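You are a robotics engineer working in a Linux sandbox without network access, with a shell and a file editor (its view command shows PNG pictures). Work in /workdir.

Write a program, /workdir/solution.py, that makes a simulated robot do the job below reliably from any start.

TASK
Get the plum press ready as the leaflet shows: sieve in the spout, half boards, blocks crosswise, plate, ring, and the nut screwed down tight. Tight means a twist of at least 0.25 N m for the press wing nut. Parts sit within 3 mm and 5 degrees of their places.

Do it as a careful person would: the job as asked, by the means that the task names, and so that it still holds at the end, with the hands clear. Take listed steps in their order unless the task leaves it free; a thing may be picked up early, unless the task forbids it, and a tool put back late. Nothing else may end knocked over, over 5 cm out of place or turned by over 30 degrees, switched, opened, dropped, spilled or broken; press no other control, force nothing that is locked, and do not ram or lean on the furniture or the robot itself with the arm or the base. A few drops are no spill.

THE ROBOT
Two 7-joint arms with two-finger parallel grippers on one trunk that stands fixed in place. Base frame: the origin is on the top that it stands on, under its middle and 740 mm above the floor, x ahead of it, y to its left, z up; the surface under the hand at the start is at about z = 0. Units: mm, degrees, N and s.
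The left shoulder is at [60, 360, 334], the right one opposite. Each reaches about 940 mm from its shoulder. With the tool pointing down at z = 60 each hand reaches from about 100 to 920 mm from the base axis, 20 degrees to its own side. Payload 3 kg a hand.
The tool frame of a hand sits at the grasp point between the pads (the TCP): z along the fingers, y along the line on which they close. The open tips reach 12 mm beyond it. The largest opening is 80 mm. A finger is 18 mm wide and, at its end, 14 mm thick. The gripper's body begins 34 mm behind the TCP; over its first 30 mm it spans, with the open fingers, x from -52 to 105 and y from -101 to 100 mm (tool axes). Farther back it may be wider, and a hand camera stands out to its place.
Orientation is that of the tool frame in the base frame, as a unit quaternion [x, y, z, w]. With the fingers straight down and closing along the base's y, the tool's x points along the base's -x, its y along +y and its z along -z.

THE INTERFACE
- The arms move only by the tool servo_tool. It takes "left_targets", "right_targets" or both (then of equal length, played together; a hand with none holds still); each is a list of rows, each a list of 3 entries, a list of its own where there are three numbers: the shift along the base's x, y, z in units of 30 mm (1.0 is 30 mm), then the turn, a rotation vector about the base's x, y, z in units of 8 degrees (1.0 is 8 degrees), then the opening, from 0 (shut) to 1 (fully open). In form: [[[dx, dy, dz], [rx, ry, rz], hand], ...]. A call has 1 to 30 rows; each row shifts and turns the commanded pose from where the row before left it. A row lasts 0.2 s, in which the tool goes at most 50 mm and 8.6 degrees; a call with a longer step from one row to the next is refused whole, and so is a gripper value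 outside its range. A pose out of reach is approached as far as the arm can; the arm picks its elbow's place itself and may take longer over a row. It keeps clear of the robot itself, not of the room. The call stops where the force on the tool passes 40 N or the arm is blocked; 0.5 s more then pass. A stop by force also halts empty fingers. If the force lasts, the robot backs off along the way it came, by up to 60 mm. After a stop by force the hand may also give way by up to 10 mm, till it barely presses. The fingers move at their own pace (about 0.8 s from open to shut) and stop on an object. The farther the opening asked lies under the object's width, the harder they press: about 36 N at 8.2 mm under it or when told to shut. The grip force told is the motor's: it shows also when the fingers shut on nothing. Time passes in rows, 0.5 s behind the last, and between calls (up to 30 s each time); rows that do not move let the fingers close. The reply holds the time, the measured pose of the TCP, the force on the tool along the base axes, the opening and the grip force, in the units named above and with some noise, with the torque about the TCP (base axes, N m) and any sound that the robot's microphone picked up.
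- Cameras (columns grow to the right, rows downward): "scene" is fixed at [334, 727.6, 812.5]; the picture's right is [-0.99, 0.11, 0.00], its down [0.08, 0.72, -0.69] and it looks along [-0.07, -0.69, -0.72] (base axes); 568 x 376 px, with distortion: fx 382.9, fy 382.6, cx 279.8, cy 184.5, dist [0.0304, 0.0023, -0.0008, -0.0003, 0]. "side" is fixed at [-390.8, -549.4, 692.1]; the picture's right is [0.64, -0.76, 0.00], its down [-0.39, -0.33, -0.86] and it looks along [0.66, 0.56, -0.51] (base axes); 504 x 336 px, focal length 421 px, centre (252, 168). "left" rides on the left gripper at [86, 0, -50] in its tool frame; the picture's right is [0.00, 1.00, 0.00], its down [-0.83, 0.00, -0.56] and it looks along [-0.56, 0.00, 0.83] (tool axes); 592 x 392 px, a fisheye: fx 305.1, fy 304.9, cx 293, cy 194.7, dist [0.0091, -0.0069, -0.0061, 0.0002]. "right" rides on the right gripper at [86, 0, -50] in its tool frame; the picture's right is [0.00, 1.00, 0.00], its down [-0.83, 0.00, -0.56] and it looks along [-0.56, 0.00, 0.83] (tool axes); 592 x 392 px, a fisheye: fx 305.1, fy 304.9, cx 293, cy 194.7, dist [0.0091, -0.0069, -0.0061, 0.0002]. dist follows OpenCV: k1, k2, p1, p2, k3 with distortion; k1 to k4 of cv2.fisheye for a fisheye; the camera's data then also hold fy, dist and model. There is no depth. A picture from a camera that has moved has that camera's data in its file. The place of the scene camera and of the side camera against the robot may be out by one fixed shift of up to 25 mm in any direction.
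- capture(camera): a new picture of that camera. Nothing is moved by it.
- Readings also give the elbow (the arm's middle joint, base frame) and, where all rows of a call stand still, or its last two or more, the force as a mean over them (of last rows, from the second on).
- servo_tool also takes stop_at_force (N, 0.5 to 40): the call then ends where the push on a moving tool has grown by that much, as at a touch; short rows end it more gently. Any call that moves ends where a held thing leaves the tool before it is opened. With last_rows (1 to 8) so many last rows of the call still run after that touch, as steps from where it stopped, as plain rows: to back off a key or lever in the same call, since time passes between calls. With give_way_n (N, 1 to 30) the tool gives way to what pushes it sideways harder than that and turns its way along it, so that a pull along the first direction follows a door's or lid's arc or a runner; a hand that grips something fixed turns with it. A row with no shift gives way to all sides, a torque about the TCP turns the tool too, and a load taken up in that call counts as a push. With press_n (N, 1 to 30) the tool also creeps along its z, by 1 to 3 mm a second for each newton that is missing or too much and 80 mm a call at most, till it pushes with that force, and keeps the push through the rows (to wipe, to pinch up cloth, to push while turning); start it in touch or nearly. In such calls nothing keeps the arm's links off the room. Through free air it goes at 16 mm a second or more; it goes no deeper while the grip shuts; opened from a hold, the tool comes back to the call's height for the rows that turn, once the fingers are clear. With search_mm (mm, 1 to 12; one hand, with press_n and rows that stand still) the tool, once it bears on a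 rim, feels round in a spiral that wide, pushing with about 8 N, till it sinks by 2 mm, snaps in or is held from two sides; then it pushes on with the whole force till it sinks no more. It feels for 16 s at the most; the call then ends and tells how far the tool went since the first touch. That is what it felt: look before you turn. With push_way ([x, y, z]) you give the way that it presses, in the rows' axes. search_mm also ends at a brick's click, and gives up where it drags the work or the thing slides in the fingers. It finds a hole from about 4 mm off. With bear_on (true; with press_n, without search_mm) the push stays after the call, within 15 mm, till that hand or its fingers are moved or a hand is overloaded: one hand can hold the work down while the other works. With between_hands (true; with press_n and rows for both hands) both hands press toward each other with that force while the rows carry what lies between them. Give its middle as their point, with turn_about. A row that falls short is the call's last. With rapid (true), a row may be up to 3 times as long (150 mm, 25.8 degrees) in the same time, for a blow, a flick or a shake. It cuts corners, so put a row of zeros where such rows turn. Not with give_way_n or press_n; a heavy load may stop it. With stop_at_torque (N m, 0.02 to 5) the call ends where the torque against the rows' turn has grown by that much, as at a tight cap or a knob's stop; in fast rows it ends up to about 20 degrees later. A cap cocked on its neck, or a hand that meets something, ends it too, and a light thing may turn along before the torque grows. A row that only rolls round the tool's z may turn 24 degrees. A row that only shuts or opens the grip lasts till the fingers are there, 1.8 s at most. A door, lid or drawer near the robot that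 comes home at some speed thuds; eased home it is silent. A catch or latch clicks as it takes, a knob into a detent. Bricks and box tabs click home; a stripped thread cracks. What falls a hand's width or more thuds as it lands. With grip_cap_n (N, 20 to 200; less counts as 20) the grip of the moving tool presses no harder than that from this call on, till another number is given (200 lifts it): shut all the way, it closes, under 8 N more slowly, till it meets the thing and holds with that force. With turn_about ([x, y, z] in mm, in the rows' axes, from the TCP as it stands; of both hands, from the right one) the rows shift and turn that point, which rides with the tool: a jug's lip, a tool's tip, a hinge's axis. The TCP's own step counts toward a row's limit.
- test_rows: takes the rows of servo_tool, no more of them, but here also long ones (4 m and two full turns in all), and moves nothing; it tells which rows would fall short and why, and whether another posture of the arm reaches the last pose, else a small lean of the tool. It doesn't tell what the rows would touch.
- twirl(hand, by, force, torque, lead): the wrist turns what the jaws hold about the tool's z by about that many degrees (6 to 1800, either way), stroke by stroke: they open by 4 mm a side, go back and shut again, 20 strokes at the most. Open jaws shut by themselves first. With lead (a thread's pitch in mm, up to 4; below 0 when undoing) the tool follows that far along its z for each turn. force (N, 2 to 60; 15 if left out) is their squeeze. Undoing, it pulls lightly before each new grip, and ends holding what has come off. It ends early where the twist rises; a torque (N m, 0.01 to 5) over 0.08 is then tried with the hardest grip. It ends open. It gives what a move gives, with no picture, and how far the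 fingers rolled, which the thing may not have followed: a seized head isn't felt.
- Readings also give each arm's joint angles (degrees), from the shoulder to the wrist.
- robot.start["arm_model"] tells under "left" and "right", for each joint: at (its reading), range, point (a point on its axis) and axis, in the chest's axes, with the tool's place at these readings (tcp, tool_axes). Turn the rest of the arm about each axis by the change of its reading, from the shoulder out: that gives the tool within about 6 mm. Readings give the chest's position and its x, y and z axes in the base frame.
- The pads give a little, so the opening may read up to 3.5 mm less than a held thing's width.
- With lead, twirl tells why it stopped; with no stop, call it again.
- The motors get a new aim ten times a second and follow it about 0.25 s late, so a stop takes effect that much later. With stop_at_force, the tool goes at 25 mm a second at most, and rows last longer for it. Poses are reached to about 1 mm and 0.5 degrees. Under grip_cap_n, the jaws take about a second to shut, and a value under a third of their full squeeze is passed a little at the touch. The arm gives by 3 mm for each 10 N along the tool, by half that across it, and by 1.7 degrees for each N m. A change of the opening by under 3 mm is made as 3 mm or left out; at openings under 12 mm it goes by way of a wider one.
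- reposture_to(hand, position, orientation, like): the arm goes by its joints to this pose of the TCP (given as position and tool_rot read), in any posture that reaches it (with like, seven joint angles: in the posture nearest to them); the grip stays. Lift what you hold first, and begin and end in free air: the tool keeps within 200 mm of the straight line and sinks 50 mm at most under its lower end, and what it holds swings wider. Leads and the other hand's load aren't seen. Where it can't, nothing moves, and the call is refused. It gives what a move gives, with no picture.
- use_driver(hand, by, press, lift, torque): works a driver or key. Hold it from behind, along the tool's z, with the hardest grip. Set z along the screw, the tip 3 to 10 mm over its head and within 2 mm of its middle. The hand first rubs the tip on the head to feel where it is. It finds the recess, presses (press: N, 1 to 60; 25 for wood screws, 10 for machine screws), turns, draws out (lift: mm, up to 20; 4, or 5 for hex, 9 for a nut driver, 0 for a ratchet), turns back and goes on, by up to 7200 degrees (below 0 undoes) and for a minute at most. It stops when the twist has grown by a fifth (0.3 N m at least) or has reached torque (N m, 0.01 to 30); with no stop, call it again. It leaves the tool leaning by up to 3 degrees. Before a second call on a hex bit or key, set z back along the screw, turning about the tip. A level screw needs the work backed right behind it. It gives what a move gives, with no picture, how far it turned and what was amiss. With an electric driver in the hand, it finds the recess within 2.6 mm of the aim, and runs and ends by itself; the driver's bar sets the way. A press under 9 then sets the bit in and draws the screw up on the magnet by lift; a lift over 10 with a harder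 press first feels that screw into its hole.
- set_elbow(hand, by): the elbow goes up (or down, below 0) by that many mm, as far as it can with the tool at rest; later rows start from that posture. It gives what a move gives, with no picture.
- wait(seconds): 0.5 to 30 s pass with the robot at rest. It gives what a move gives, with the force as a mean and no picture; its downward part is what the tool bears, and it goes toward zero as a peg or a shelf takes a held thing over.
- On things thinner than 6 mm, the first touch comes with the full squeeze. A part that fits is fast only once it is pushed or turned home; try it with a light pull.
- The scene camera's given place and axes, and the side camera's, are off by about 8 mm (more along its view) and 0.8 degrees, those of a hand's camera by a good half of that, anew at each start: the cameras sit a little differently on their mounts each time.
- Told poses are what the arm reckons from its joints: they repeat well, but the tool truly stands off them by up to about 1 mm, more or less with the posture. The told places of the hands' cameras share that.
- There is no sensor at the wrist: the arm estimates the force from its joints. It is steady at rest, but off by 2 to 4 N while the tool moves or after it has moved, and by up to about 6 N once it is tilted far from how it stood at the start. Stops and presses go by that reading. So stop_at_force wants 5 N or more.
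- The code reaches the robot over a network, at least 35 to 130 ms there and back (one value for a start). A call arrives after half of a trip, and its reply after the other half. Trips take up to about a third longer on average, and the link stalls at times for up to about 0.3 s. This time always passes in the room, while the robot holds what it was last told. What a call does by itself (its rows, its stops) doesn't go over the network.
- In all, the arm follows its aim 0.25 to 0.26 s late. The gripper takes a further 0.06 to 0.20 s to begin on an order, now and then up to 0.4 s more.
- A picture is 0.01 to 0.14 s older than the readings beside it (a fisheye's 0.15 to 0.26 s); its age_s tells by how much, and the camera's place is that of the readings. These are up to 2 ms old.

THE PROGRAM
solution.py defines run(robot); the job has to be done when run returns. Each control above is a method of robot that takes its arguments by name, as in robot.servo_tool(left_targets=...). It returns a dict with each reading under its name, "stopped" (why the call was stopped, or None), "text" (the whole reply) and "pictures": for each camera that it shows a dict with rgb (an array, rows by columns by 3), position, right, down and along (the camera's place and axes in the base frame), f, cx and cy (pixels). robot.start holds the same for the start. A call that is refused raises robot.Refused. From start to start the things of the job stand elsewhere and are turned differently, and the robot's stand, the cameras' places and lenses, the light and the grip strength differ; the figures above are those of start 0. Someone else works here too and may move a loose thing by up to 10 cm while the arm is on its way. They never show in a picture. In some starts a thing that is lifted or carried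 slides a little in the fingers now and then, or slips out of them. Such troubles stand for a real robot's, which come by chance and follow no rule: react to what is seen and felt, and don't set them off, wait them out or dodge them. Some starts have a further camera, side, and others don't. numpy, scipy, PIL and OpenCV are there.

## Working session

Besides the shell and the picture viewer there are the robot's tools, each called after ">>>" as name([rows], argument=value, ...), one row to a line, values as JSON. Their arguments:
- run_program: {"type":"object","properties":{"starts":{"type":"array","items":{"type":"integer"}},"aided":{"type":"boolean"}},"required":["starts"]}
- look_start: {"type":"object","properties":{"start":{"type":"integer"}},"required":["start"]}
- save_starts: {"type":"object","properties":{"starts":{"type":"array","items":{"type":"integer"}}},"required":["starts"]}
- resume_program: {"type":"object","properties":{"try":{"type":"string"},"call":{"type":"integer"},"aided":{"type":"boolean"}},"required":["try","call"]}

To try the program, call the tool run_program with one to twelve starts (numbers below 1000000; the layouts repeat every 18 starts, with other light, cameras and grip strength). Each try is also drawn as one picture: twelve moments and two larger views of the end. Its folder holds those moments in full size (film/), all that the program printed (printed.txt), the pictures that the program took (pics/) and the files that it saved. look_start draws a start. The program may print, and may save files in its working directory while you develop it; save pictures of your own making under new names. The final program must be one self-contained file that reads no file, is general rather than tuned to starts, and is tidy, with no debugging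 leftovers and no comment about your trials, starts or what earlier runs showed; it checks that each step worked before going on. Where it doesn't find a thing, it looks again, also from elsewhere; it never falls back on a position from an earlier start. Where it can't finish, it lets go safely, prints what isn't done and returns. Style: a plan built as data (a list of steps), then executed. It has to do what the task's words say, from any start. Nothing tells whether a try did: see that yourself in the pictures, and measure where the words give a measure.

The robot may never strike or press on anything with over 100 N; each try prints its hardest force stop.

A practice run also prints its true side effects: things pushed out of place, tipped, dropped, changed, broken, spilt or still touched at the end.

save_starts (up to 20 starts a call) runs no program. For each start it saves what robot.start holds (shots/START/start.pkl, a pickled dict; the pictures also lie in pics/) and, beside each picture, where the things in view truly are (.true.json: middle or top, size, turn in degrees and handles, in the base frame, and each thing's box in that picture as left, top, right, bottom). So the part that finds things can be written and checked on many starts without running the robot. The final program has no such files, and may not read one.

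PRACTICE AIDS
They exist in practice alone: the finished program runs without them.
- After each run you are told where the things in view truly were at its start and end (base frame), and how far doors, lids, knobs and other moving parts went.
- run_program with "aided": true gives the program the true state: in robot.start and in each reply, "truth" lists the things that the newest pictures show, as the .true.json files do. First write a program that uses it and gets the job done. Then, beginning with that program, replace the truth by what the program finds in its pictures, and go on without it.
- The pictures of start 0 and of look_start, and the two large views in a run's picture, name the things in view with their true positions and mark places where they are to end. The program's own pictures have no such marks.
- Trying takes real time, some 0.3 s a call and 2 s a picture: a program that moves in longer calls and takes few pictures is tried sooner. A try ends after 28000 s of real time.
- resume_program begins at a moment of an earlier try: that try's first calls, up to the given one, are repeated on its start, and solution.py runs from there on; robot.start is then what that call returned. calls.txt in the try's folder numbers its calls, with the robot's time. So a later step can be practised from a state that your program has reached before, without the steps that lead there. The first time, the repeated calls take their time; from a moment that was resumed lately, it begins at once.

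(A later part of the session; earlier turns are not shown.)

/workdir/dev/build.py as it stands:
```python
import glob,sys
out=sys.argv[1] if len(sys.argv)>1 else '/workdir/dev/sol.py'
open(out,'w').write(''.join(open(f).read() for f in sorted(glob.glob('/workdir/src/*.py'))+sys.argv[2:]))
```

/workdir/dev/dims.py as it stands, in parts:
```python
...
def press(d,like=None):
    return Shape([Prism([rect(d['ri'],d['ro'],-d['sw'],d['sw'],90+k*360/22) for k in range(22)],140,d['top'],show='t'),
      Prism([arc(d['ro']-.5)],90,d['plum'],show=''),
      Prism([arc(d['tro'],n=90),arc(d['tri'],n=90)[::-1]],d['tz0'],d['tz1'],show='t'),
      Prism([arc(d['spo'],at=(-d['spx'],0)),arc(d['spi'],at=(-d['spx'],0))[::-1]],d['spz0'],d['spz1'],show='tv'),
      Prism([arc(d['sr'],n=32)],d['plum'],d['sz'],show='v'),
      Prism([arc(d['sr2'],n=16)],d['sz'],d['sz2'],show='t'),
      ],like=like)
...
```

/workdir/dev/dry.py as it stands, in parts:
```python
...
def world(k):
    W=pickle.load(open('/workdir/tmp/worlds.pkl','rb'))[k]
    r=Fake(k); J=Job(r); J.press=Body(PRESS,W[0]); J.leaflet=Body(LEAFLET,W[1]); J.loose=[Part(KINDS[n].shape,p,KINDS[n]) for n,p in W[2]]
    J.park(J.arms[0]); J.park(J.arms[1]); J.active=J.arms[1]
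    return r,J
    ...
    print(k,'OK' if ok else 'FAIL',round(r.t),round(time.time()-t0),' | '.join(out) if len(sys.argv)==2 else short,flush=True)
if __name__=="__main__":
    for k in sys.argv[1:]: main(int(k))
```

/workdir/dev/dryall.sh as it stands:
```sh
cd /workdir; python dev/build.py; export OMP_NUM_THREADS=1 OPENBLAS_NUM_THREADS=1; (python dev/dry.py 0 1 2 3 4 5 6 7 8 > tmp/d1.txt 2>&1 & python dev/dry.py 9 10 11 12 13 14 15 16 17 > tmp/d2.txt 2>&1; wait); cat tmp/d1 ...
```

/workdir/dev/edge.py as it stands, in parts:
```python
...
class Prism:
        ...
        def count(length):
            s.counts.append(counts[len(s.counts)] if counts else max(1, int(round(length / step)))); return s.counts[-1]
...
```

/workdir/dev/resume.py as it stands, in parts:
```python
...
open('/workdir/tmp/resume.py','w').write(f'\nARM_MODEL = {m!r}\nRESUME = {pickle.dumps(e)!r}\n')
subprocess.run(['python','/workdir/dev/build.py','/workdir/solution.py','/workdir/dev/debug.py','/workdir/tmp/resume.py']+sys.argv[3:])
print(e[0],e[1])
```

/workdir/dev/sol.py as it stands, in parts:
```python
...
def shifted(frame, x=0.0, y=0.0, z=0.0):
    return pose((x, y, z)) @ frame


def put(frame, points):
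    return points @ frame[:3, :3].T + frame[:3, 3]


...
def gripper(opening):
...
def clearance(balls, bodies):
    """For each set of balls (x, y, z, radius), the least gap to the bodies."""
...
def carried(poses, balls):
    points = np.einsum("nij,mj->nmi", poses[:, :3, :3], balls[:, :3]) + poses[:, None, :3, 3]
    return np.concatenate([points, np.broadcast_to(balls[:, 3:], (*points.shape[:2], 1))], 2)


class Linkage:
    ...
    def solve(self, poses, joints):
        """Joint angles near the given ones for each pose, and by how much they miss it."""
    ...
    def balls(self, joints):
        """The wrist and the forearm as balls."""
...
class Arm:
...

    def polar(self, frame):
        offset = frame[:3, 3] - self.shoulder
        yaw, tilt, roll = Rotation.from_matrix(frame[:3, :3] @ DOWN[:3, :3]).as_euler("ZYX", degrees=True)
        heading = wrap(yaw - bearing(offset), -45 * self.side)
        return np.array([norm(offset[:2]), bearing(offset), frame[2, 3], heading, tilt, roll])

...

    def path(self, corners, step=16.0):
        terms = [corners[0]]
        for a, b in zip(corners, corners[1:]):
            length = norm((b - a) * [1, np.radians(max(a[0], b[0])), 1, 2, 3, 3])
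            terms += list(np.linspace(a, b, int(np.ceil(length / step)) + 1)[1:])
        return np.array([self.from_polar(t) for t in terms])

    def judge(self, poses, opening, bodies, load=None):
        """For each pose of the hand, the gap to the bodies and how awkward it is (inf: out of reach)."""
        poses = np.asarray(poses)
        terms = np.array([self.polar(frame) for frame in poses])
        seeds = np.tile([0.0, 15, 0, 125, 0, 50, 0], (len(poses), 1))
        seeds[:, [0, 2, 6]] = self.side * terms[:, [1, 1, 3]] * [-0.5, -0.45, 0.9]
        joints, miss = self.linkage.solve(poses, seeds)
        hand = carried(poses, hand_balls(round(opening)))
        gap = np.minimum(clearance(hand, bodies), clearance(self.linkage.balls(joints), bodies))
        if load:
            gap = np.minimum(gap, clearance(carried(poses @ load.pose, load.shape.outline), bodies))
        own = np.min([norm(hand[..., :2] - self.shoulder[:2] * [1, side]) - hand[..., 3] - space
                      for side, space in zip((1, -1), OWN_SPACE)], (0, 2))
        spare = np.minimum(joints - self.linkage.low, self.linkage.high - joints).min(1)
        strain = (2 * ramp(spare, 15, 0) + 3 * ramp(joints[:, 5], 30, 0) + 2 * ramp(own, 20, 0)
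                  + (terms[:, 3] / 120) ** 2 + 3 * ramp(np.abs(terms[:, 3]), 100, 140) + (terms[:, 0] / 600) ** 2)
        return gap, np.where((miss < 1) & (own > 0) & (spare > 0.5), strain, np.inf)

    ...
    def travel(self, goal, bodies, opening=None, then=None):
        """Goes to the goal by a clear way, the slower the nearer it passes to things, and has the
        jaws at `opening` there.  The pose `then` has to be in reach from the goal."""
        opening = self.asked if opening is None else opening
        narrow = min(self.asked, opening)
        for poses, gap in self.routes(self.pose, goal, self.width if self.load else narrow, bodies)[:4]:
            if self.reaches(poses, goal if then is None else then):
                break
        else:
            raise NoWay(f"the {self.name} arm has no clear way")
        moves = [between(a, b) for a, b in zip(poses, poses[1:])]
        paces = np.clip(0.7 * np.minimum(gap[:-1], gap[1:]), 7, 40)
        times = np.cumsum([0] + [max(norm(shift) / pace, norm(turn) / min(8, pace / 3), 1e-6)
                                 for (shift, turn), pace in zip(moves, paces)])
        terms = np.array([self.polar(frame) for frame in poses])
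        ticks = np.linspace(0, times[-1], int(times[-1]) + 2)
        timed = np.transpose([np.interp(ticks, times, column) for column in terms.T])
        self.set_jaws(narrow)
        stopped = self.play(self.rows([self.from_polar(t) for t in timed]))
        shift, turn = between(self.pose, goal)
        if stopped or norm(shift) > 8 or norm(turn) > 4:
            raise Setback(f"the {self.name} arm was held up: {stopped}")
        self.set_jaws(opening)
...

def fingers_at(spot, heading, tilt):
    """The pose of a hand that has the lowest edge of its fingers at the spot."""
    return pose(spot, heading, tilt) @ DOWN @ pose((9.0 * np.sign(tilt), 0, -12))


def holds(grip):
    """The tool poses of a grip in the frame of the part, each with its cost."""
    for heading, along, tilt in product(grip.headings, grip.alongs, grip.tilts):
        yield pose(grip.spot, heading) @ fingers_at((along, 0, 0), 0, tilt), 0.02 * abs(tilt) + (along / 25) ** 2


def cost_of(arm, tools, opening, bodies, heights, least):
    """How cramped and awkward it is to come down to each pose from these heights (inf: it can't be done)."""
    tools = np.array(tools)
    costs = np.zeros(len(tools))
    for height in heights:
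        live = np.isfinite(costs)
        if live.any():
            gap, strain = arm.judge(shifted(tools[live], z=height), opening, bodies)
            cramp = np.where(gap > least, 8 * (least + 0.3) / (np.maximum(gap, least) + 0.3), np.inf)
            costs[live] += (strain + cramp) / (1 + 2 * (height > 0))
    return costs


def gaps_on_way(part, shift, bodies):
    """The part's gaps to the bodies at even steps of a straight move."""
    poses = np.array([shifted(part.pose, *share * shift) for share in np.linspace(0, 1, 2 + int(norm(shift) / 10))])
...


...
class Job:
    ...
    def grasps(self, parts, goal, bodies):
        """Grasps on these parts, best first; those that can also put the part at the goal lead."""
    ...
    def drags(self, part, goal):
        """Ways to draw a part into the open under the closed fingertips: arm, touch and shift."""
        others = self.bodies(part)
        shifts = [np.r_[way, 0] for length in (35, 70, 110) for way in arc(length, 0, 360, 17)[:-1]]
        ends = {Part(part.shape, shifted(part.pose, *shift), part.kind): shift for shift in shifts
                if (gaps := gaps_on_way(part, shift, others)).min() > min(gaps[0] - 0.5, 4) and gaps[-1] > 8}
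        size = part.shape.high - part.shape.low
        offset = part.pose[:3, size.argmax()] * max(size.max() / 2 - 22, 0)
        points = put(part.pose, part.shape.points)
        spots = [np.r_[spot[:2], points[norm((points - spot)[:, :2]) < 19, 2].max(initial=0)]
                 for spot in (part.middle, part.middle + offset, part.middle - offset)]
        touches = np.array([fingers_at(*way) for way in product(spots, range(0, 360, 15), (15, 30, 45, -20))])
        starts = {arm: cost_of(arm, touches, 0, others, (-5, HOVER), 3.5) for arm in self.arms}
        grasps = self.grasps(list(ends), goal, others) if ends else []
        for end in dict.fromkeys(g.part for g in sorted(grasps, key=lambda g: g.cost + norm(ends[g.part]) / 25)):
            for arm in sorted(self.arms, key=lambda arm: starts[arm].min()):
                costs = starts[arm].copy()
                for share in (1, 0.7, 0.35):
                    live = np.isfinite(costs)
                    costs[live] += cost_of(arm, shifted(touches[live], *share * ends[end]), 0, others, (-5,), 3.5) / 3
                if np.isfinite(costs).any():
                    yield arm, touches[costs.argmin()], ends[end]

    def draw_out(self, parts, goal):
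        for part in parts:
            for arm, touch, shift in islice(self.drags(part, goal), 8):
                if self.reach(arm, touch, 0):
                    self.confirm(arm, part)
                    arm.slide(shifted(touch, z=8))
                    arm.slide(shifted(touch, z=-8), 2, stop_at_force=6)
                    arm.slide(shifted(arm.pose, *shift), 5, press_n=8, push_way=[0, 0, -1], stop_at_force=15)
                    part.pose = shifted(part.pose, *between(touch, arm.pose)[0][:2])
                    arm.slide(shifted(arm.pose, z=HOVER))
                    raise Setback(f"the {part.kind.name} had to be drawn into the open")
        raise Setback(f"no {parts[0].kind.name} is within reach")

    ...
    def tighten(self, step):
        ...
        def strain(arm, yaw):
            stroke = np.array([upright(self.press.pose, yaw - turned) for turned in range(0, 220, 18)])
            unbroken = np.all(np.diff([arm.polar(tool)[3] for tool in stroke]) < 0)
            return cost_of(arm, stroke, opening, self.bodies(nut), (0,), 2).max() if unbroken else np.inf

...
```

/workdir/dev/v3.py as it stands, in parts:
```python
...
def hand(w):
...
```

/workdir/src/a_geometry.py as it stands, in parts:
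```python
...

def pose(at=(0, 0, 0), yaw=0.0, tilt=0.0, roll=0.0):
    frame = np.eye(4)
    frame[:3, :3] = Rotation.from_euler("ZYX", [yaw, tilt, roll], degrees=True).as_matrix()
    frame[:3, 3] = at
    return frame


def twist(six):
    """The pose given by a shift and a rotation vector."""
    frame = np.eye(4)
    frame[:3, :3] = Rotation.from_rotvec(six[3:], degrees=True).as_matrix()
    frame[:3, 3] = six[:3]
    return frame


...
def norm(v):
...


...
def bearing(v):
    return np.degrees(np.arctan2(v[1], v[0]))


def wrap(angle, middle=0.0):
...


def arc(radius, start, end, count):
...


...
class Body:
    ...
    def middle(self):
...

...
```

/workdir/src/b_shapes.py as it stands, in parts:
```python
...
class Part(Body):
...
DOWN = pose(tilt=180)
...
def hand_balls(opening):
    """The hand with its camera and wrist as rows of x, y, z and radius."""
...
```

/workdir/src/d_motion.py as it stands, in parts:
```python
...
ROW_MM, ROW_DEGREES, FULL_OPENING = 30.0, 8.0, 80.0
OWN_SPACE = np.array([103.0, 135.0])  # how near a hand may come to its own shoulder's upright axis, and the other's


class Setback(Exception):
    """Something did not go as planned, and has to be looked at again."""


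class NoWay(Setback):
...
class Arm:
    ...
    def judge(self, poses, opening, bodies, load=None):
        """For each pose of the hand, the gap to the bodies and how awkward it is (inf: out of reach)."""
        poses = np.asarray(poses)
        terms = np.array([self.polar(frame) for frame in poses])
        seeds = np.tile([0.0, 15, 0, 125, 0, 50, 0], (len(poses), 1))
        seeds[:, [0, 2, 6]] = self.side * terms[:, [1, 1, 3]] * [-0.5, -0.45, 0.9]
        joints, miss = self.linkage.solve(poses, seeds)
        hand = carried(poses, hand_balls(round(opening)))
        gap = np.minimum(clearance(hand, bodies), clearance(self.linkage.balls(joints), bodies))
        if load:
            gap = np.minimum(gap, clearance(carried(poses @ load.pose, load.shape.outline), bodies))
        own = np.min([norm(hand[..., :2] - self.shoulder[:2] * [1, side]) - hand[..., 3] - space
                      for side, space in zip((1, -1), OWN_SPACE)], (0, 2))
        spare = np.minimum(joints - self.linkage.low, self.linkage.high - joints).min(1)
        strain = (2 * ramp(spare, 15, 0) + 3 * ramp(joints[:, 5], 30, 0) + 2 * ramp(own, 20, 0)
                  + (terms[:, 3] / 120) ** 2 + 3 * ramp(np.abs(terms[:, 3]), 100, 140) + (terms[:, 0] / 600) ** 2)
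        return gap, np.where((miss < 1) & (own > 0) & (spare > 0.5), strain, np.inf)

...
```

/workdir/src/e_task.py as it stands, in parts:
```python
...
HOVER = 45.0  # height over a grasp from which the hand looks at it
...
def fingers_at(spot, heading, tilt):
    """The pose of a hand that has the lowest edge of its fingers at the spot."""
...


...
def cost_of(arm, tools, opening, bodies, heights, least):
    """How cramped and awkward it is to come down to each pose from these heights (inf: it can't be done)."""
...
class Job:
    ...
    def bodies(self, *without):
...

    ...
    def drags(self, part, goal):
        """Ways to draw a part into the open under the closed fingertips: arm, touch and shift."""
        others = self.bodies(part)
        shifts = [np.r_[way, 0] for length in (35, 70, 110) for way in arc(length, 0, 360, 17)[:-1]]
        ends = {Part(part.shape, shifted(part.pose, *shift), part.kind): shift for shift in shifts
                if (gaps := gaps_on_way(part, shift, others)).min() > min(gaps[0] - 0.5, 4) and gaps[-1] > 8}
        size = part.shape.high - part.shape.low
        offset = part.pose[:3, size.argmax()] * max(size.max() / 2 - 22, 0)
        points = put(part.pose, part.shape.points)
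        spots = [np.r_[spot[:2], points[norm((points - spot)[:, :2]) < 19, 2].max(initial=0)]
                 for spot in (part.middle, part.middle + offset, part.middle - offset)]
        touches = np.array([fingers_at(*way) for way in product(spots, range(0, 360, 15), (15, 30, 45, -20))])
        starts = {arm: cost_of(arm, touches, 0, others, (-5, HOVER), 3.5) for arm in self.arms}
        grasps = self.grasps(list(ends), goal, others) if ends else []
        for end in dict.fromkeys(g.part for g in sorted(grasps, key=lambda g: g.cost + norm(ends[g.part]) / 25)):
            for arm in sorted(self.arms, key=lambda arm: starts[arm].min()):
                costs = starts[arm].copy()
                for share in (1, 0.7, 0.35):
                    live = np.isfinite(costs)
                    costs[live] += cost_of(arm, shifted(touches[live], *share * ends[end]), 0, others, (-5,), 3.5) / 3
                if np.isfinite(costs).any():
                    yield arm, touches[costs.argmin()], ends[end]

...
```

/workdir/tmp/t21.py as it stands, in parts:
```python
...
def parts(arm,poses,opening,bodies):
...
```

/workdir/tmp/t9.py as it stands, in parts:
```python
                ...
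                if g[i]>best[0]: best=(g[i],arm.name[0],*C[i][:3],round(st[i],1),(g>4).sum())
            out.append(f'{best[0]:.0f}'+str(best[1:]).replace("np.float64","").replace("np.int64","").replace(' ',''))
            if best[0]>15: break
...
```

>>> run_program(starts=[7], aided=true)

```text
start 7: the program ran to its end; ended at 8 s after 31 calls; force stops 0; side effects: none; picture: runs/018_start7/film.png
truly, at the start (base frame, mm): half board middle [145.0, 31.0, 14.0], turned -58.0 degrees; half board middle [445.0, 11.0, 14.0], turned -98.0 degrees; notched block middle [187.0, 254.0, 11.0], turned 31.0 degrees; notched block middle [279.0, 337.0, 11.0], turned -15.0 degrees; notched block middle [221.0, 398.0, 11.0], turned -1.0 degrees; notched block middle [409.0, 285.0, 11.0], turned -18.0 degrees; notched block middle [384.0, 398.0, 11.0], turned 4.0 degrees; notched block middle [381.0, 483.0, 11.0], turned 19.0 degrees; pressure plate middle [143.0, -163.0, 11.0], turned -78.0 degrees; thrust ring middle [292.0, -139.0, 5.0], turned -108.0 degrees; juice sieve middle [442.0, -154.0, 15.0], turned -89.0 degrees; press wing nut middle [561.0, 98.0, 12.0], turned -94.0 degrees; press leaflet middle [650.0, 465.0, 133.0], turned -102.0 degrees
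truly, at the end (base frame, mm): half board middle [145.0, 31.0, 14.0], turned -58.0 degrees; half board middle [445.0, 11.0, 14.0], turned -98.0 degrees; notched block middle [187.0, 254.0, 11.0], turned 31.0 degrees; notched block middle [279.0, 337.0, 11.0], turned -15.0 degrees; notched block middle [221.0, 398.0, 11.0], turned -1.0 degrees; notched block middle [409.0, 285.0, 11.0], turned -18.0 degrees; notched block middle [384.0, 398.0, 11.0], turned 4.0 degrees; notched block middle [381.0, 483.0, 11.0], turned 19.0 degrees; pressure plate middle [143.0, -163.0, 11.0], turned -78.0 degrees; thrust ring middle [292.0, -139.0, 5.0], turned -108.0 degrees; juice sieve middle [442.0, -154.0, 15.0], turned -89.0 degrees; press wing nut middle [561.0, 98.0, 12.0], turned -94.0 degrees
[-24. -24.  -6. 132. -14.  94. -28.]
130 35 90 0 et the other arm [ 99. 192.] dist 118 by [-52.  18. -76.   0.] at z 111
130 35 90 30 early 11 would meet the other arm
130 35 90 -20 at the shoulder) [122.  95.] dist 236 by [-52.  15. -44.   0.] at z 94
130 35 45 15 the robot's body [106. 161.] dist 92 by [-26. 101. -98.   0.] at z 123
130 35 0 0 the robot's body [107. 160.] dist 101 by [ 26. 101. -98.   0.] at z 133
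130 35 135 15 et the other arm [108. 155.] dist 115 by [   0.    0. -230.   48.] at z 257
130 35 180 0 the robot's body [107. 160.] dist 101 by [ -26. -101.  -98.    0.] at z 133
130 35 270 -30 early 12 would meet the other arm
130 35 270 0 the robot's body [108. 153.] dist 102 by [113.  -9. -67.   0.] at z 102
200 35 90 0 et the other arm [133. 203.] dist 119 by [-52.  18. -76.   0.] at z 111
200 35 90 30 et the other arm [156. 155.] dist 83 by [   0.    0. -230.   48.] at z 234
200 35 90 -20 the robot's body [120. 231.] dist 105 by [-52.  18. -47.   0.] at z 97
200 35 45 15 the robot's body [150. 168.] dist 101 by [-26. 101. -98.   0.] at z 123
200 35 0 0 the robot's body [144. 181.] dist 98 by [ 26. 101. -98.   0.] at z 133
200 35 135 15 et the other arm [153. 160.] dist 118 by [   0.    0. -230.   48.] at z 257
200 35 180 0 the robot's body [144. 181.] dist 98 by [ -26. -101.  -98.    0.] at z 133
200 35 270 -30 et the other arm [156. 154.] dist 84 by [   0.    0. -230.   48.] at z 234
200 35 270 0 the robot's body [145. 178.] dist 102 by [111. -13. -64.   0.] at z 99
130 110 90 0 et the other arm [104. 170.] dist 141 by [-52.  18. -76.   0.] at z 186
130 110 90 30 early 12 would meet the other arm
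130 110 90 -20 the robot's body [120. 101.] dist 230 by [-52.  15. -44.   0.] at z 169
130 110 45 15 et the other arm [110. 147.] dist 107 by [-26. 101. -98.   0.] at z 198
130 110 0 0 the robot's body [106. 163.] dist 98 by [ 26. 101. -98.   0.] at z 208
130 110 135 15 et the other arm [115. 126.] dist 144 by [   0.    0. -230.   48.] at z 332
130 110 180 0 the robot's body [106. 164.] dist 97 by [ -26. -101.  -98.    0.] at z 208
130 110 270 -30 early 13 would meet the other arm
130 110 270 0 et the other arm [104. 170.] dist 85 by [113.  -9. -67.   0.] at z 177
```

```bash
cd /workdir && cat > tmp/t22.py <<'E'
import sys; sys.path.insert(0,'/workdir/dev'); sys.path.insert(0,'/workdir/tmp')
from t21 import *
r,J=world(7); L,R=J.arms
for line in open('/workdir/runs/018_start7/printed.txt'):
    if 'dist' not in line: continue
    x,z,h,t=map(float,line.split()[:4]); xy=np.array(line.split('[')[1].split(']')[0].split(),float)
    T=(pose((*xy,z),h,t)@DOWN)[None]
    terms,q,miss,*_=parts(R,T,0,[])
    b=R.linkage.balls(q)[0]; d=norm(b[:,:2]-L.shoulder[:2]); ds=norm(b[:,:3]-[60,360,333])
    print(z,h,t,'ARM' if 'other' in line else '   ',d.round(),ds.round(),b[d.argmin(),2].round())
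E
python tmp/t22.py
```

```text
35.0 90.0 0.0 ARM [260. 309. 357. 429. 272. 268.] [276. 310. 358. 447. 286. 283.] 242.0
35.0 90.0 -20.0     [424. 441. 459. 485. 423. 436.] [444. 445. 459. 503. 444. 456.] 198.0
35.0 45.0 15.0     [263. 313. 364. 441. 248. 293.] [275. 314. 366. 459. 258. 308.] 264.0
35.0 0.0 0.0     [293. 337. 381. 447. 302. 301.] [307. 338. 383. 468. 316. 314.] 242.0
35.0 135.0 15.0 ARM [249. 300. 350. 426. 276. 241.] [261. 300. 353. 446. 288. 251.] 263.0
35.0 180.0 0.0     [293. 338. 382. 449. 304. 300.] [307. 339. 384. 469. 317. 313.] 242.0
35.0 270.0 0.0     [300. 344. 388. 454. 311. 305.] [314. 345. 390. 474. 324. 319.] 242.0
35.0 90.0 0.0 ARM [260. 308. 356. 430. 258. 279.] [275. 309. 357. 446. 274. 294.] 242.0
35.0 90.0 30.0 ARM [207. 261. 317. 403. 188. 245.] [220. 262. 318. 416. 201. 257.] 262.0
35.0 90.0 -20.0     [292. 328. 366. 422. 300. 300.] [320. 335. 366. 435. 330. 325.] 201.0
35.0 45.0 15.0     [271. 320. 370. 447. 242. 313.] [283. 321. 372. 463. 252. 326.] 264.0
35.0 0.0 0.0     [283. 328. 374. 443. 279. 305.] [298. 329. 375. 461. 293. 318.] 242.0
35.0 135.0 15.0 ARM [257. 306. 356. 431. 268. 264.] [268. 306. 358. 450. 281. 273.] 256.0
35.0 180.0 0.0     [284. 329. 375. 445. 281. 304.] [298. 331. 377. 463. 295. 317.] 242.0
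35.0 270.0 -30.0 ARM [208. 263. 319. 406. 190. 246.] [221. 264. 320. 418. 203. 258.] 263.0
35.0 270.0 0.0     [287. 333. 379. 448. 285. 306.] [301. 334. 380. 466. 299. 320.] 242.0
110.0 90.0 0.0 ARM [283. 337. 391. 472. 289. 294.] [283. 339. 403. 506. 289. 295.] 317.0
110.0 90.0 -20.0     [417. 450. 484. 534. 411. 433.] [421. 450. 491. 567. 415. 437.] 275.0
110.0 45.0 15.0 ARM [274. 330. 387. 472. 256. 308.] [274. 334. 400. 505. 256. 308.] 339.0
110.0 0.0 0.0     [290. 343. 396. 476. 295. 302.] [290. 346. 408. 511. 295. 303.] 317.0
110.0 135.0 15.0 ARM [281. 336. 392. 475. 302. 277.] [281. 340. 406. 512. 302. 277.] 338.0
110.0 180.0 0.0     [289. 343. 396. 477. 295. 300.] [290. 345. 408. 511. 295. 301.] 317.0
110.0 270.0 0.0 ARM [283. 337. 391. 473. 290. 293.] [283. 339. 403. 507. 290. 294.] 317.0
```

```bash
cd /workdir && cat > dev/ed.py <<'E'
A,B,C,D,E,G='src/a_geometry.py','src/b_shapes.py','src/c_vision.py','src/d_motion.py','src/e_task.py','dev/debug.py'
def sub(path, old, new):
    s=open(path).read(); assert s.count(old)==1,(path,old,s.count(old)); open(path,'w').write(s.replace(old,new))
def cut(path, a, b, new):
    s=open(path).read(); assert s.count(a)==1,(a,s.count(a)); i=s.index(a); j=s.index(b,i); open(path,'w').write(s[:i]+new+s[j:])
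E
python - <<'E'
exec(open('dev/ed.py').read())
cut(D,"OWN_SPACE = np","\n\n\nclass Setback","BASE_SPACE, SHOULDER_SPACE = 103.0, 145.0  # how near a hand may come to an arm's upright axis and to its shoulder")
cut(D,"        own = np.min([norm(hand","        spare =","""        offsets = hand[..., :3] - self.shoulder * np.array([[1, 1, 1], [1, -1, 1]])[:, None, None]
        own = (np.minimum(norm(offsets[..., :2]) - BASE_SPACE, norm(offsets) - SHOULDER_SPACE) - hand[..., 3]).min((0, 2))
""")
sub(E,"(35, 70, 110)","(35, 70, 105, 140)")
E
python dev/build.py; export OMP_NUM_THREADS=1 OPENBLAS_NUM_THREADS=1; (python dev/dry.py 1 7 > tmp/d1.txt 2>&1 & python dev/dry.py 11 14 > tmp/d2.txt 2>&1; wait); cat tmp/d1.txt tmp/d2.txt | cut -c1-200
cat > tmp/t23.py <<'E'
import sys; sys.path.insert(0,'/workdir/dev'); sys.path.insert(0,'/workdir/tmp')
from t21 import *
for k,name,xy in ((1,'block',(169,235)),(7,'block',(187,255)),(14,'block',(192,248)),(11,'board',(178,-275))):
    r,J=world(k); part=min((p for p in J.loose if p.kind.name==name),key=lambda p:norm(p.middle[:2]-xy))
    J.loose=[part]
    others=J.bodies(part); arm=J.arms[int(name!='board')]
    size = part.shape.high - part.shape.low
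    for off in (-30,0,30):
        spot=part.middle+part.pose[:3,size.argmax()]*off; spot[2]=17
        T=np.array([fingers_at(spot,h,tilt) for h in range(0,360,10) for tilt in (-30,-20,-10,5,15,30,45,55)])
        terms,q,miss,gh,gw,own=parts(arm,T,0,others); c=cost_of(arm,T,0,others,(0,HOVER),3.5)
        m=np.min([gh,gw,own-100,(1-miss)*10+10],0)
        print(k,off,'n',np.isfinite(c).sum(),[(terms[i,3:5].round().tolist(),round(gh[i]),round(gw[i]),round(own[i]),round(c[i],1)) for i in np.argsort(-m)[:3]])
E
python tmp/t23.py | sed 's/np.float64//g'
```

```text
1 FAIL 249 93 44r 38r 38r !!board 14r 24l 24l 24l 24l DRAGl 24l !!no block is within reach !!no block is within reach !!no block is within reach !!no block is within reach !!no block is within reach !
7 FAIL 259 112 44r 38r 14r 24l 24l 24l 24r !!block 24r DRAGl 24l !!no block is within reach !!no block is within reach !!no block is within reach !!no block is within reach !!no block is within reach 
11 FAIL 55 39 44r 38r !!no board is within reach !!no board is within reach !!no board is within reach !!no board is within reach !!no board is within reach !!no board is within reach
14 FAIL 252 72 44r 38r 38r 24l 24l 24l 24l 24r !!block 24r !!no block is within reach !!no block is within reach !!no block is within reach !!no block is within reach !!no block is within reach !!no b
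1 -30 n 1 [([18.0, 5.0], 22, 24, 483, (inf)), ([28.0, 5.0], 22, 25, 490, (inf)), ([8.0, 5.0], 23, 22, 479, (inf))]
1 0 n 0 [([-89.0, -10.0], 16, 27, 503, (inf)), ([21.0, 5.0], 12, 11, 496, (inf)), ([190.0, -10.0], 9, 16, 553, (inf))]
1 30 n 0 [([213.0, -10.0], 17, 14, 552, (inf)), ([203.0, -20.0], 9, 20, 576, (inf)), ([-86.0, -10.0], 8, 16, 515, (inf))]
7 -30 n 0 [([20.0, 5.0], 19, 14, 498, (inf)), ([10.0, 5.0], 15, 13, 494, (inf)), ([-131.0, 30.0], 9, 9, 486, (inf))]
7 0 n 0 [([202.0, -10.0], 13, 17, 575, (inf)), ([212.0, -10.0], 4, 20, 564, (inf)), ([-78.0, -10.0], 4, 19, 522, (inf))]
7 30 n 0 [([214.0, -10.0], 26, 16, 581, (inf)), ([204.0, -10.0], 14, 14, 596, (inf)), ([224.0, -10.0], 13, 18, 568, (inf))]
14 -30 n 0 [([215.0, -20.0], 11, 26, 553, (inf)), ([-104.0, -10.0], 9, 14, 511, (inf)), ([-114.0, -10.0], 8, 18, 515, (inf))]
14 0 n 0 [([-87.0, -10.0], 11, 18, 519, (inf)), ([202.0, -10.0], 10, 14, 569, (inf)), ([213.0, -10.0], 10, 16, 557, (inf))]
14 30 n 0 [([90.0, 5.0], 14, 17, 529, (inf)), ([20.0, 5.0], 10, 16, 521, (inf)), ([80.0, 5.0], 7, 18, 527, (inf))]
11 -30 n 0 [([-111.0, 5.0], 2, 20, 572, (inf)), ([-51.0, 5.0], 1, 16, 584, (inf)), ([-41.0, 5.0], 1, 15, 586, (inf))]
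11 0 n 0 [([-91.0, 5.0], 15, 14, 545, (inf)), ([-101.0, 5.0], 14, 13, 542, (inf)), ([-81.0, 5.0], 7, 15, 543, (inf))]
11 30 n 0 [([-201.0, -10.0], 14, 18, 564, (inf)), ([88.0, -10.0], 11, 24, 515, (inf)), ([78.0, -10.0], 9, 22, 511, (inf))]
```

```bash
cd /workdir && cat > tmp/t24.py <<'E'
import sys; sys.path.insert(0,'/workdir/dev')
from dry import *
def parts(arm,poses,opening,bodies):
    terms = np.array([arm.polar(frame) for frame in poses])
    seeds = np.tile([0.0, 15, 0, 125, 0, 50, 0], (len(poses), 1))
    seeds[:, [0, 2, 6]] = arm.side * terms[:, [1, 1, 3]] * [-0.5, -0.45, 0.9]
    joints, miss = arm.linkage.solve(poses, seeds)
    hand = carried(poses, hand_balls(round(opening)))
    offsets = hand[..., :3] - arm.shoulder * np.array([[1, 1, 1], [1, -1, 1]])[:, None, None]
    own = (np.minimum(norm(offsets[..., :2]) - BASE_SPACE, norm(offsets) - SHOULDER_SPACE) - hand[..., 3]).min((0, 2))
    spare = np.minimum(joints - arm.linkage.low, arm.linkage.high - joints).min(1)
    return terms,joints,miss,clearance(hand,bodies),clearance(arm.linkage.balls(joints),bodies),own,spare
rng=np.random.default_rng(0)
if __name__=='__main__':
 for k,name,xy in [((1,'block',(169,235)),(7,'block',(187,255)),(14,'block',(192,248)),(11,'board',(178,-275)))[int(a)] for a in sys.argv[1:]]:
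    r,J=world(k); part=min((p for p in J.loose if p.kind.name==name),key=lambda p:norm(p.middle[:2]-xy))
    J.loose=[part]; others=J.bodies(part)
    size = part.shape.high - part.shape.low
    for arm in J.arms:
        def ev(X):
            T=[]
            for o,h,t,ro in X:
                spot=part.middle+part.pose[:3,size.argmax()]*o; spot[2]=17
                T.append(pose(spot,h,t,ro)@DOWN@pose((9*np.sign(t),-14*np.sign(ro),-12)))
            terms,q,miss,gh,gw,own,spare=R=parts(arm,np.array(T),0,others)
            return np.min([gh,gw,own+3,(1-miss)*10+30,spare*5+3],0),R
        X=rng.uniform([-40,0,-35,-35],[40,360,55,35],(3000,4)); m,_=ev(X)
        for it in range(4):
            X=X[np.argsort(-m)[:40]].repeat(15,0); X[np.arange(len(X))%15>0]+=rng.normal(size=(560,4))*[8,8,5,5]; X=np.clip(X,[-40,-99,-35,-35],[40,999,55,35]); m,R=ev(X)
        seen=[]
        for i in np.argsort(-m):
            if m[i]>0 and len(seen)<3 and all(abs(wrap(X[i,1]-s))>40 for s in seen):
                seen.append(X[i,1]); print(k,arm.name,'m',m[i].round(),'off',X[i,0].round(),'htr',R[0][i,3:].round(),'hand,wrist,own,spare',[int(R[j][i]) for j in (3,4,5,6)],R[1][i].round())
E
export OMP_NUM_THREADS=1 OPENBLAS_NUM_THREADS=1; (python tmp/t24.py 0 1 > tmp/d1.txt 2>&1 & python tmp/t24.py 2 3 > tmp/d2.txt 2>&1; wait); cat tmp/d1.txt tmp/d2.txt
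```

```text
1 left m 30.0 off -37.0 htr [-161.  -28.  -35.] hand,wrist,own,spare [29, 48, 29, 6] [  42.   18.   32.  167.  -41.   47. -121.]
1 left m 28.0 off -40.0 htr [42. 22. 35.] hand,wrist,own,spare [32, 29, 25, 6] [ 40.  16.  29. 168. -31.  42.  67.]
1 right m 26.0 off -40.0 htr [ 52.   1. -35.] hand,wrist,own,spare [26, 35, 23, 44] [ 101.   38.  -20.  120. -100.   12.   49.]
1 right m 22.0 off -32.0 htr [-103.   21.   20.] hand,wrist,own,spare [21, 25, 20, 22] [ 48.  43.  31. 131.  -3. -10.  94.]
7 left m 24.0 off -40.0 htr [-176.  -28.  -35.] hand,wrist,own,spare [24, 37, 21, 5] [  41.   17.   31.  169.  -50.   48. -121.]
7 left m 23.0 off 40.0 htr [-39. -21. -35.] hand,wrist,own,spare [22, 25, 19, 5] [  -5.   13.   12.  169.   61.   37. -124.]
7 right m 21.0 off 40.0 htr [78. -9. 35.] hand,wrist,own,spare [21, 20, 27, 14] [ 66.  84.  21.  27.  -8. 104. -82.]
7 right m 14.0 off -40.0 htr [-101.   16.   21.] hand,wrist,own,spare [14, 18, 15, 18] [ 55.  41.  22. 130.  -9. -10. 100.]
7 right m 7.0 off -40.0 htr [ 32.   2. -35.] hand,wrist,own,spare [26, 25, 4, 56] [ 86.  37.  -1. 117. -76.  32.  40.]
14 left m 12.0 off 16.0 htr [-34.  14. -35.] hand,wrist,own,spare [12, 14, 12, 2] [  8.  12.  15. 172.  24.  33. -65.]
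14 left m 12.0 off 9.0 htr [-203.  -33.  -35.] hand,wrist,own,spare [12, 16, 9, 3] [  39.   17.   28.  170.  -63.   51. -127.]
14 right m 11.0 off 35.0 htr [-92.  16.  31.] hand,wrist,own,spare [11, 13, 9, 15] [ 51.  47.  27. 126.  -5. -18.  85.]
14 right m 10.0 off -17.0 htr [ 23. -19. -35.] hand,wrist,own,spare [10, 43, 7, 42] [ 99.  42. -22. 113. -89.  15.  76.]
14 right m 10.0 off -15.0 htr [219. -21. -16.] hand,wrist,own,spare [12, 11, 7, 5] [  55.   57.   27.   80.  -23.   76. -204.]
11 left m 14.0 off 40.0 htr [-30. -20.  24.] hand,wrist,own,spare [14, 18, 12, 16] [115.  49. -41. 123. -48. -16.  36.]
11 right m 20.0 off -25.0 htr [47. 24. 35.] hand,wrist,own,spare [27, 20, 17, 3] [  6.  13.   7. 170.   5.  38. -50.]
```

```bash
cd /workdir && python - <<'E'
exec(open('dev/ed.py').read())
cut(E,"def fingers_at(","def holds(",'''def fingers_at(spot, heading, tilt, roll=0):
    """The pose of a hand that has the lowest edge or corner of its shut fingers at the spot."""
    return pose(spot, heading, tilt, roll) @ DOWN @ pose((9.0 * np.sign(tilt), 14.0 * np.sign(roll), -12))


''')
cut(E,"        size = part.shape.high - part.shape.low\n","        grasps = self.grasps(list(ends)",'''        size = part.shape.high - part.shape.low
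        offset = part.pose[:3, size.argmax()] * (size.max() / 2 - 16)
        points = put(part.pose, part.shape.points)
        spots = [np.r_[spot[:2], points[norm((points - spot)[:, :2]) < 19, 2].max(initial=0)]
                 for spot in points.mean(0) + np.outer((0, 1, -1), offset)]
        ways = list(product(spots, range(0, 360, 15), (10, 22, 40, -12, -26), (0, 20, -20, 34, -34)))
        touches = np.array([fingers_at(*way) for way in ways])
        leans = np.array([abs(roll) / 15 + (spot is not spots[0]) for spot, _, _, roll in ways])
        starts = {arm: leans + cost_of(arm, touches, 0, others, (-5, HOVER), 3.5) for arm in self.arms}
''')
sub(E,"""                    live = np.isfinite(costs)
                    costs[live] += cost_of(arm, shifted(touches[live], *share""","""                    live = np.argsort(costs)[:np.isfinite(costs).sum()]
                    costs[live[80:]] = np.inf
                    live = live[:80]
                    costs[live] += cost_of(arm, shifted(touches[live], *share""")
E
python dev/build.py; python - <<'E'
import sys; sys.path.insert(0,'/workdir/dev')
from sol import *
for t,r in ((20,30),(20,-30),(-20,30)):
    T=fingers_at((0,0,0),30,t,r); print(put(T,gripper(0).points)[:,2].min())
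E
export OMP_NUM_THREADS=1 OPENBLAS_NUM_THREADS=1; (python dev/dry.py 1 7 > tmp/d1.txt 2>&1 & python dev/dry.py 11 14 > tmp/d2.txt 2>&1; wait); cat tmp/d1.txt tmp/d2.txt | cut -c1-200
```

```text
-6.212298823053761
-6.2122988230537
-6.212298823053754
1 OK 392 83 44r 38r 38r !!board 14r 24l 24l 24l 24l DRAGr DRAGr 24r DRAGl 24l 36r 34r 58l
7 OK 381 79 44r 38r 14r 24l 24l 24l 24r !!block 24r DRAGr 24l DRAGl 24l 36r 34r 58r
11 FAIL 55 56 44r 38r !!no board is within reach !!no board is within reach !!no board is within reach !!no board is within reach !!no board is within reach !!no board is within reach
14 FAIL 252 94 44r 38r 38r 24l 24l 24l 24l 24r !!block 24r !!no block is within reach !!no block is within reach !!no block is within reach !!no block is within reach !!no block is within reach !!no b
```

```bash
cd /workdir && python - <<'E'
exec(open('dev/ed.py').read())
sub(D,"        spare = np.minimum(joints","        low = (hand[..., 2] - hand[..., 3] - 3 * (hand_balls(round(opening))[:, 2] < -10)).min(1)\n        spare = np.minimum(joints")
sub(D,"(own > 0) & (spare > 0.5)","(own > 0) & (low > 0.5) & (spare > 0.5)")
sub(E,"others, (-5, HOVER), 3.5)","others, (-2, HOVER), 3.5)")
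sub(E,"others, (-5,), 3.5)","others, (-2,), 3.5)")
E
python dev/build.py; cat > tmp/t25.py <<'E'
import sys; sys.path.insert(0,'/workdir/dev')
from dry import *
for k,name,xy in [((1,'block',(169,235)),(7,'block',(187,255)),(14,'block',(192,248)),(11,'board',(178,-275)))[int(a)] for a in sys.argv[1:]]:
    r,J=world(k); part=min((p for p in J.loose if p.kind.name==name),key=lambda p:norm(p.middle[:2]-xy))
    J.loose=[p for p in J.loose if p is part or p.kind.name not in (name,'sieve','board')]; others=J.bodies(part)
    size = part.shape.high - part.shape.low
    offset = part.pose[:3, size.argmax()] * (size.max() / 2 - 16)
    points = put(part.pose, part.shape.points)
    spots = [np.r_[spot[:2], points[norm((points - spot)[:, :2]) < 19, 2].max(initial=0)] for spot in points.mean(0) + np.outer((0, 1, -1), offset)]
    print(k,np.round(spots).tolist())
    ways = list(product(spots, range(0, 360, 10), (0,10, 16,22,30, 40,50, -12, -20,-30), (0,10,-10, 20, -20,27,-27, 34, -34)))
    T = np.array([fingers_at(*way) for way in ways])
    shifts = [np.r_[way, 0] for length in (35, 70, 105,140) for way in arc(length, 0, 360, 17)[:-1]]
    ends = {Part(part.shape, shifted(part.pose, *shift), part.kind): shift for shift in shifts if (gaps := gaps_on_way(part, shift, others)).min() > min(gaps[0] - 0.5, 4) and gaps[-1] > 8}
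    gs=J.grasps(list(ends),J.press.pose@pose((0,32,212)),others)
    print(' graspable ends',[(ends[e][:2].round().tolist()) for e in dict.fromkeys(g.part for g in gs)])
    for arm in J.arms:
        c=cost_of(arm,T,0,others,(-2,),3.5); ok=np.flatnonzero(np.isfinite(c)); c2=cost_of(arm,T[ok],0,others,(HOVER,),3.5) if len(ok) else []
        print(' ',arm.name,len(ok),np.isfinite(c2).sum())
        for j in np.argsort(c[ok]+np.minimum(c2,10))[:6]:
            i=ok[j]; can=[ends[e][:2].round().tolist() for e in ends if np.isfinite(cost_of(arm,[shifted(T[i],*s*ends[e]) for s in (.33,.66,1)],0,others,(-2,),3.5)).all()]
            print('    ',ways[i][0].round(),arm.polar(T[i])[3:].round(),c[i].round(1),c2[j].round(1),can)
E
export OMP_NUM_THREADS=1 OPENBLAS_NUM_THREADS=1; (python tmp/t25.py 2 > tmp/d1.txt 2>&1 & python tmp/t25.py 3 > tmp/d2.txt 2>&1; wait); cat tmp/d1.txt tmp/d2.txt | sed 's/\.0//g' | cut -c1-300
```

```text
14 [[192, 248, 22], [160, 265, 22], [223, 230, 22]]
 graspable ends [[0, 140], [54, 129], [0, 105], [-99, -99], [40, 97], [-74, -74], [-49, -49]]
  left 2 1
     [192. 248.  22.] [  2.  30. -34.] 8.4 1.7 [[13, 32], [27, 65], [40, 97], [54, 129]]
     [192. 248.  22.] [-18.  16. -34.] 7.7 inf [[13, 32], [27, 65], [40, 97], [54, 129]]
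  right 3 2
     [223. 230.  22.] [ 66.  22. -34.] 9.3 2.7 []
     [223. 230.  22.] [-75.  10. -34.] 10.3 3.3 []
     [223. 230.  22.] [ 66.  30. -34.] 6.9 inf [[-25, -25], [-49, -49], [-74, -74]]
11 [[180, -276, 28], [178, -232, 14], [182, -319, 14]]
 graspable ends [[99, -99], [40, -97], [-0, -70], [-54, 129], [27, -65], [-40, 97], [97, -40], [74, -74]]
  left 6 4
     [ 178. -232.   14.] [-22. -12.  20.] 7.6 2.2 [[-25, 25]]
     [ 178. -232.   14.] [-22. -20.  27.] 9.5 1.5 []
     [ 178. -232.   14.] [ 89.  10. -27.] 10.2 2.3 []
     [ 178. -232.   14.] [-12. -20.  27.] 11.4 1.6 []
     [ 178. -232.   14.] [-22. -12.  27.] 5.6 inf [[-13, 32], [-25, 25]]
     [ 178. -232.   14.] [-12. -12.  27.] 11.4 inf []
  right 9 8
     [ 182. -319.   14.] [-43.  50. -10.] 5.2 1.6 [[35, 0], [13, -32], [25, -25], [32, -13], [27, -65], [49, -49], [65, -27], [40, -97], [74, -74], [97, -40], [99, -99]]
     [ 180. -276.   28.] [ 3. 40. 34.] 5.8 1.6 [[13, -32], [25, -25], [27, -65], [49, -49], [40, -97], [74, -74], [99, -99]]
     [ 182. -319.   14.] [-41.  50.  10.] 5.9 1.7 [[13, -32], [25, -25], [32, -13], [27, -65], [49, -49], [65, -27], [40, -97], [74, -74], [97, -40], [99, -99]]
     [ 182. -319.   14.] [-64.  50. -27.] 6.8 1.5 [[13, -32], [25, -25], [32, -13], [27, -65], [49, -49], [40, -97], [74, -74], [97, -40], [99, -99]]
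     [ 182. -319.   14.] [-2. 50. 27.] 7.2 1.4 [[-0, -35], [13, -32], [25, -25], [-0, -70], [27, -65], [49, -49], [40, -97]]
     [ 182. -319.   14.] [-54.  50. -20.] 7.1 1.5 [[13, -32], [25, -25], [27, -65], [49, -49], [40, -97], [74, -74], [99, -99]]
```

```bash
cd /workdir && python - <<'E'
exec(open('dev/ed.py').read())
cut(A,"def pose(at","def twist",'''def pose(at=(0, 0, 0), yaw=0.0, tilt=0.0, roll=0.0):
    """A pose, or a stack of them."""
    angles = np.stack(np.broadcast_arrays(yaw, tilt, roll), -1)
    frame = np.zeros((*np.broadcast_shapes(angles.shape[:-1], np.shape(at)[:-1]), 4, 4))
    frame[..., :3, :3] = Rotation.from_euler("ZYX", angles, degrees=True).as_matrix()
    frame[..., :3, 3], frame[..., 3, 3] = at, 1
    return frame


''')
sub(A,"np.arctan2(v[1], v[0])","np.arctan2(v[..., 1], v[..., 0])")
cut(D,"    def polar(self","    def path(",'''    def polar(self, frames):
        offset = frames[..., :3, 3] - self.shoulder
        yaw, tilt, roll = Rotation.from_matrix(frames[..., :3, :3] @ DOWN[:3, :3]).as_euler("ZYX", degrees=True).T
        heading = wrap(yaw - bearing(offset), -45 * self.side)
        return np.stack([norm(offset[..., :2]), bearing(offset), frames[..., 2, 3], heading, tilt, roll], -1)

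    def from_polar(self, terms):
        radius, azimuth, z, heading, tilt, roll = np.transpose(terms)
        outward = pose(self.shoulder * [1, 1, 0], azimuth) @ pose(np.c_[radius, 0 * z, z], heading, tilt, roll)
        return outward @ DOWN

''')
sub(D,"return np.array([self.from_polar(t) for t in terms])","return self.from_polar(terms)")
sub(D,"        terms = np.array([self.polar(frame) for frame in poses])\n        seeds","        terms = self.polar(poses)\n        seeds")
sub(D,"        terms = np.array([self.polar(frame) for frame in poses])\n","")
sub(D,"for column in terms.T])","for column in self.polar(poses).T])")
sub(D,"[self.from_polar(t) for t in timed]","self.from_polar(timed)")
sub(E,"    return pose(spot, heading, tilt, roll) @ DOWN @ pose((9.0 * np.sign(tilt), 14.0 * np.sign(roll), -12))","    corner = np.stack(np.broadcast_arrays(-9 * np.sign(tilt), -14 * np.sign(roll), 12), -1)\n    return pose(spot, heading, tilt, roll) @ DOWN @ pose(-corner)")
sub(E,"np.diff([arm.polar(tool)[3] for tool in stroke])","np.diff(arm.polar(stroke)[:, 3])")
sub(E,"""    for height in heights:
        live = np.isfinite(costs)
        if live.any():
""","""    for height, first in product(heights, range(0, len(tools), 500)):
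        live = first + np.flatnonzero(np.isfinite(costs[first:first + 500]))
        if len(live):
""")
cut(E,"        size = part.shape.high - part.shape.low\n","    def draw_out",'''        grasps = self.grasps(list(ends), goal, others) if ends else []
        touches, leans = touches_on(part, self.active.dice)
        starts = {arm: leans + cost_of(arm, touches, 0, others, (-2, HOVER), 3.5) for arm in self.arms}
        for end in dict.fromkeys(g.part for g in sorted(grasps, key=lambda g: g.cost + norm(ends[g.part]) / 25)):
            for arm in sorted(self.arms, key=lambda arm: starts[arm].min()):
                best = np.argsort(starts[arm])[:80]
                costs = starts[arm][best] + sum(
                    cost_of(arm, shifted(touches[best], *share * ends[end]), 0, others, (-2,), 3.5) / 5
                    for share in np.linspace(0.2, 1, 5))
                if np.isfinite(costs).any():
                    yield arm, touches[best[costs.argmin()]], ends[end]

''')
sub(E,"def cost_of(",'''def touches_on(part, dice):
    """Many poses in which the shut fingers bear on the top of the part, and how askew each is."""
    share, heading, tilt, roll = dice.uniform([-1, 0, -30, -35], [1, 360, 55, 35], (9000, 4)).T
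    size, points = part.shape.high - part.shape.low, put(part.pose, part.shape.points)
    spots = points.mean(0) + np.outer(share, part.pose[:3, size.argmax()] * (size.max() / 2 - 16))
    spots[:, 2] = [points[norm((points - spot)[:, :2]) < 19, 2].max(initial=0) for spot in spots]
    return fingers_at(spots, heading, tilt, roll), np.abs(roll) / 15 + 2 * np.abs(share)


def cost_of(''')
sub(E,"    costs = np.zeros(len(tools))\n","    costs = np.zeros(len(tools))\n")
E
timeout 575 bash dev/dryall.sh | cut -c1-200
```

```text
(no output)
```

```bash
cd /workdir && sleep 120; cat tmp/d1.txt tmp/d2.txt | cut -c1-200; ps aux | grep dry.py | head -3
```

```text
0 OK 362 52 44r 14l 38r 24l 24l 24l 24l 24r DRAGr 24l 36r 34r 58r
1 OK 385 94 44r 38r 38r !!board 14r 24l 24l 24l 24l DRAGr 24r DRAGl 24l 36r 34r 58l
2 OK 365 87 44r 38r 38r 24l 24l 24l 24l 24r !!block 24r DRAGl 24l 36r 34r 58r
3 OK 351 31 44r 38r 14l !!board 38l 24l 24l 24l 24l 24l 24r 36r 34r 58r
4 OK 361 49 44r 38r 14r !!board 38r 24l 24l 24l 24l 24l 24l !!block 24l 36r 34r 58r
5 OK 354 34 44r 14l 14l !!board 38l 24l 24l 24l 24l 24l 24r 36r 34r 58r
6 OK 345 88 44r 14l 14r 24l 24l 24l 24l DRAGl 24l DRAGl 24l 36r 34r 58r
7 OK 382 116 44r 38r 14r 24l 24l 24l 24r !!block 24r DRAGr 24r DRAGl 24l 36r 34r 58r
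8 OK 325 22 44r 38r 38r 24l 24l 24l 24l 24l 24r 36r 34r 58r
9 OK 343 38 44r 14r 14r !!board 14r 24l 24l 24l 24l 24l 24r 36r 34r 58r
10 OK 337 22 44r 14l 38r 24l 24l 24l 24l 24l 24r 36r 34r 58r
11 OK 364 93 44r 38r DRAGr 38r !!board 14r 24l 24l 24l 24l 24l DRAGr 24l 36r 34r 58r
12 OK 334 21 44r 38r 38r 24l 24l 24l 24l 24r 24r 36r 34r 58r
13 OK 353 92 44r 14r 14r 24l 24l 24l 24l DRAGr 24l DRAGl 24l 36r 34r 58r
14 FAIL 252 222 44r 38r 38r 24l 24l 24l 24l 24r !!block 24r !!no block is within reach !!no block is within reach !!no block is within reach !!no block is within reach !!no block is within reach !!no 
15 OK 368 58 44r 38r 14l !!board 14r 24l 24l 24l 24l 24r DRAGl 24l 36r 34r 58r
agent     4258  0.0  0.0   4320  2664 ?        S    17:43   0:00 grep dry.py
```

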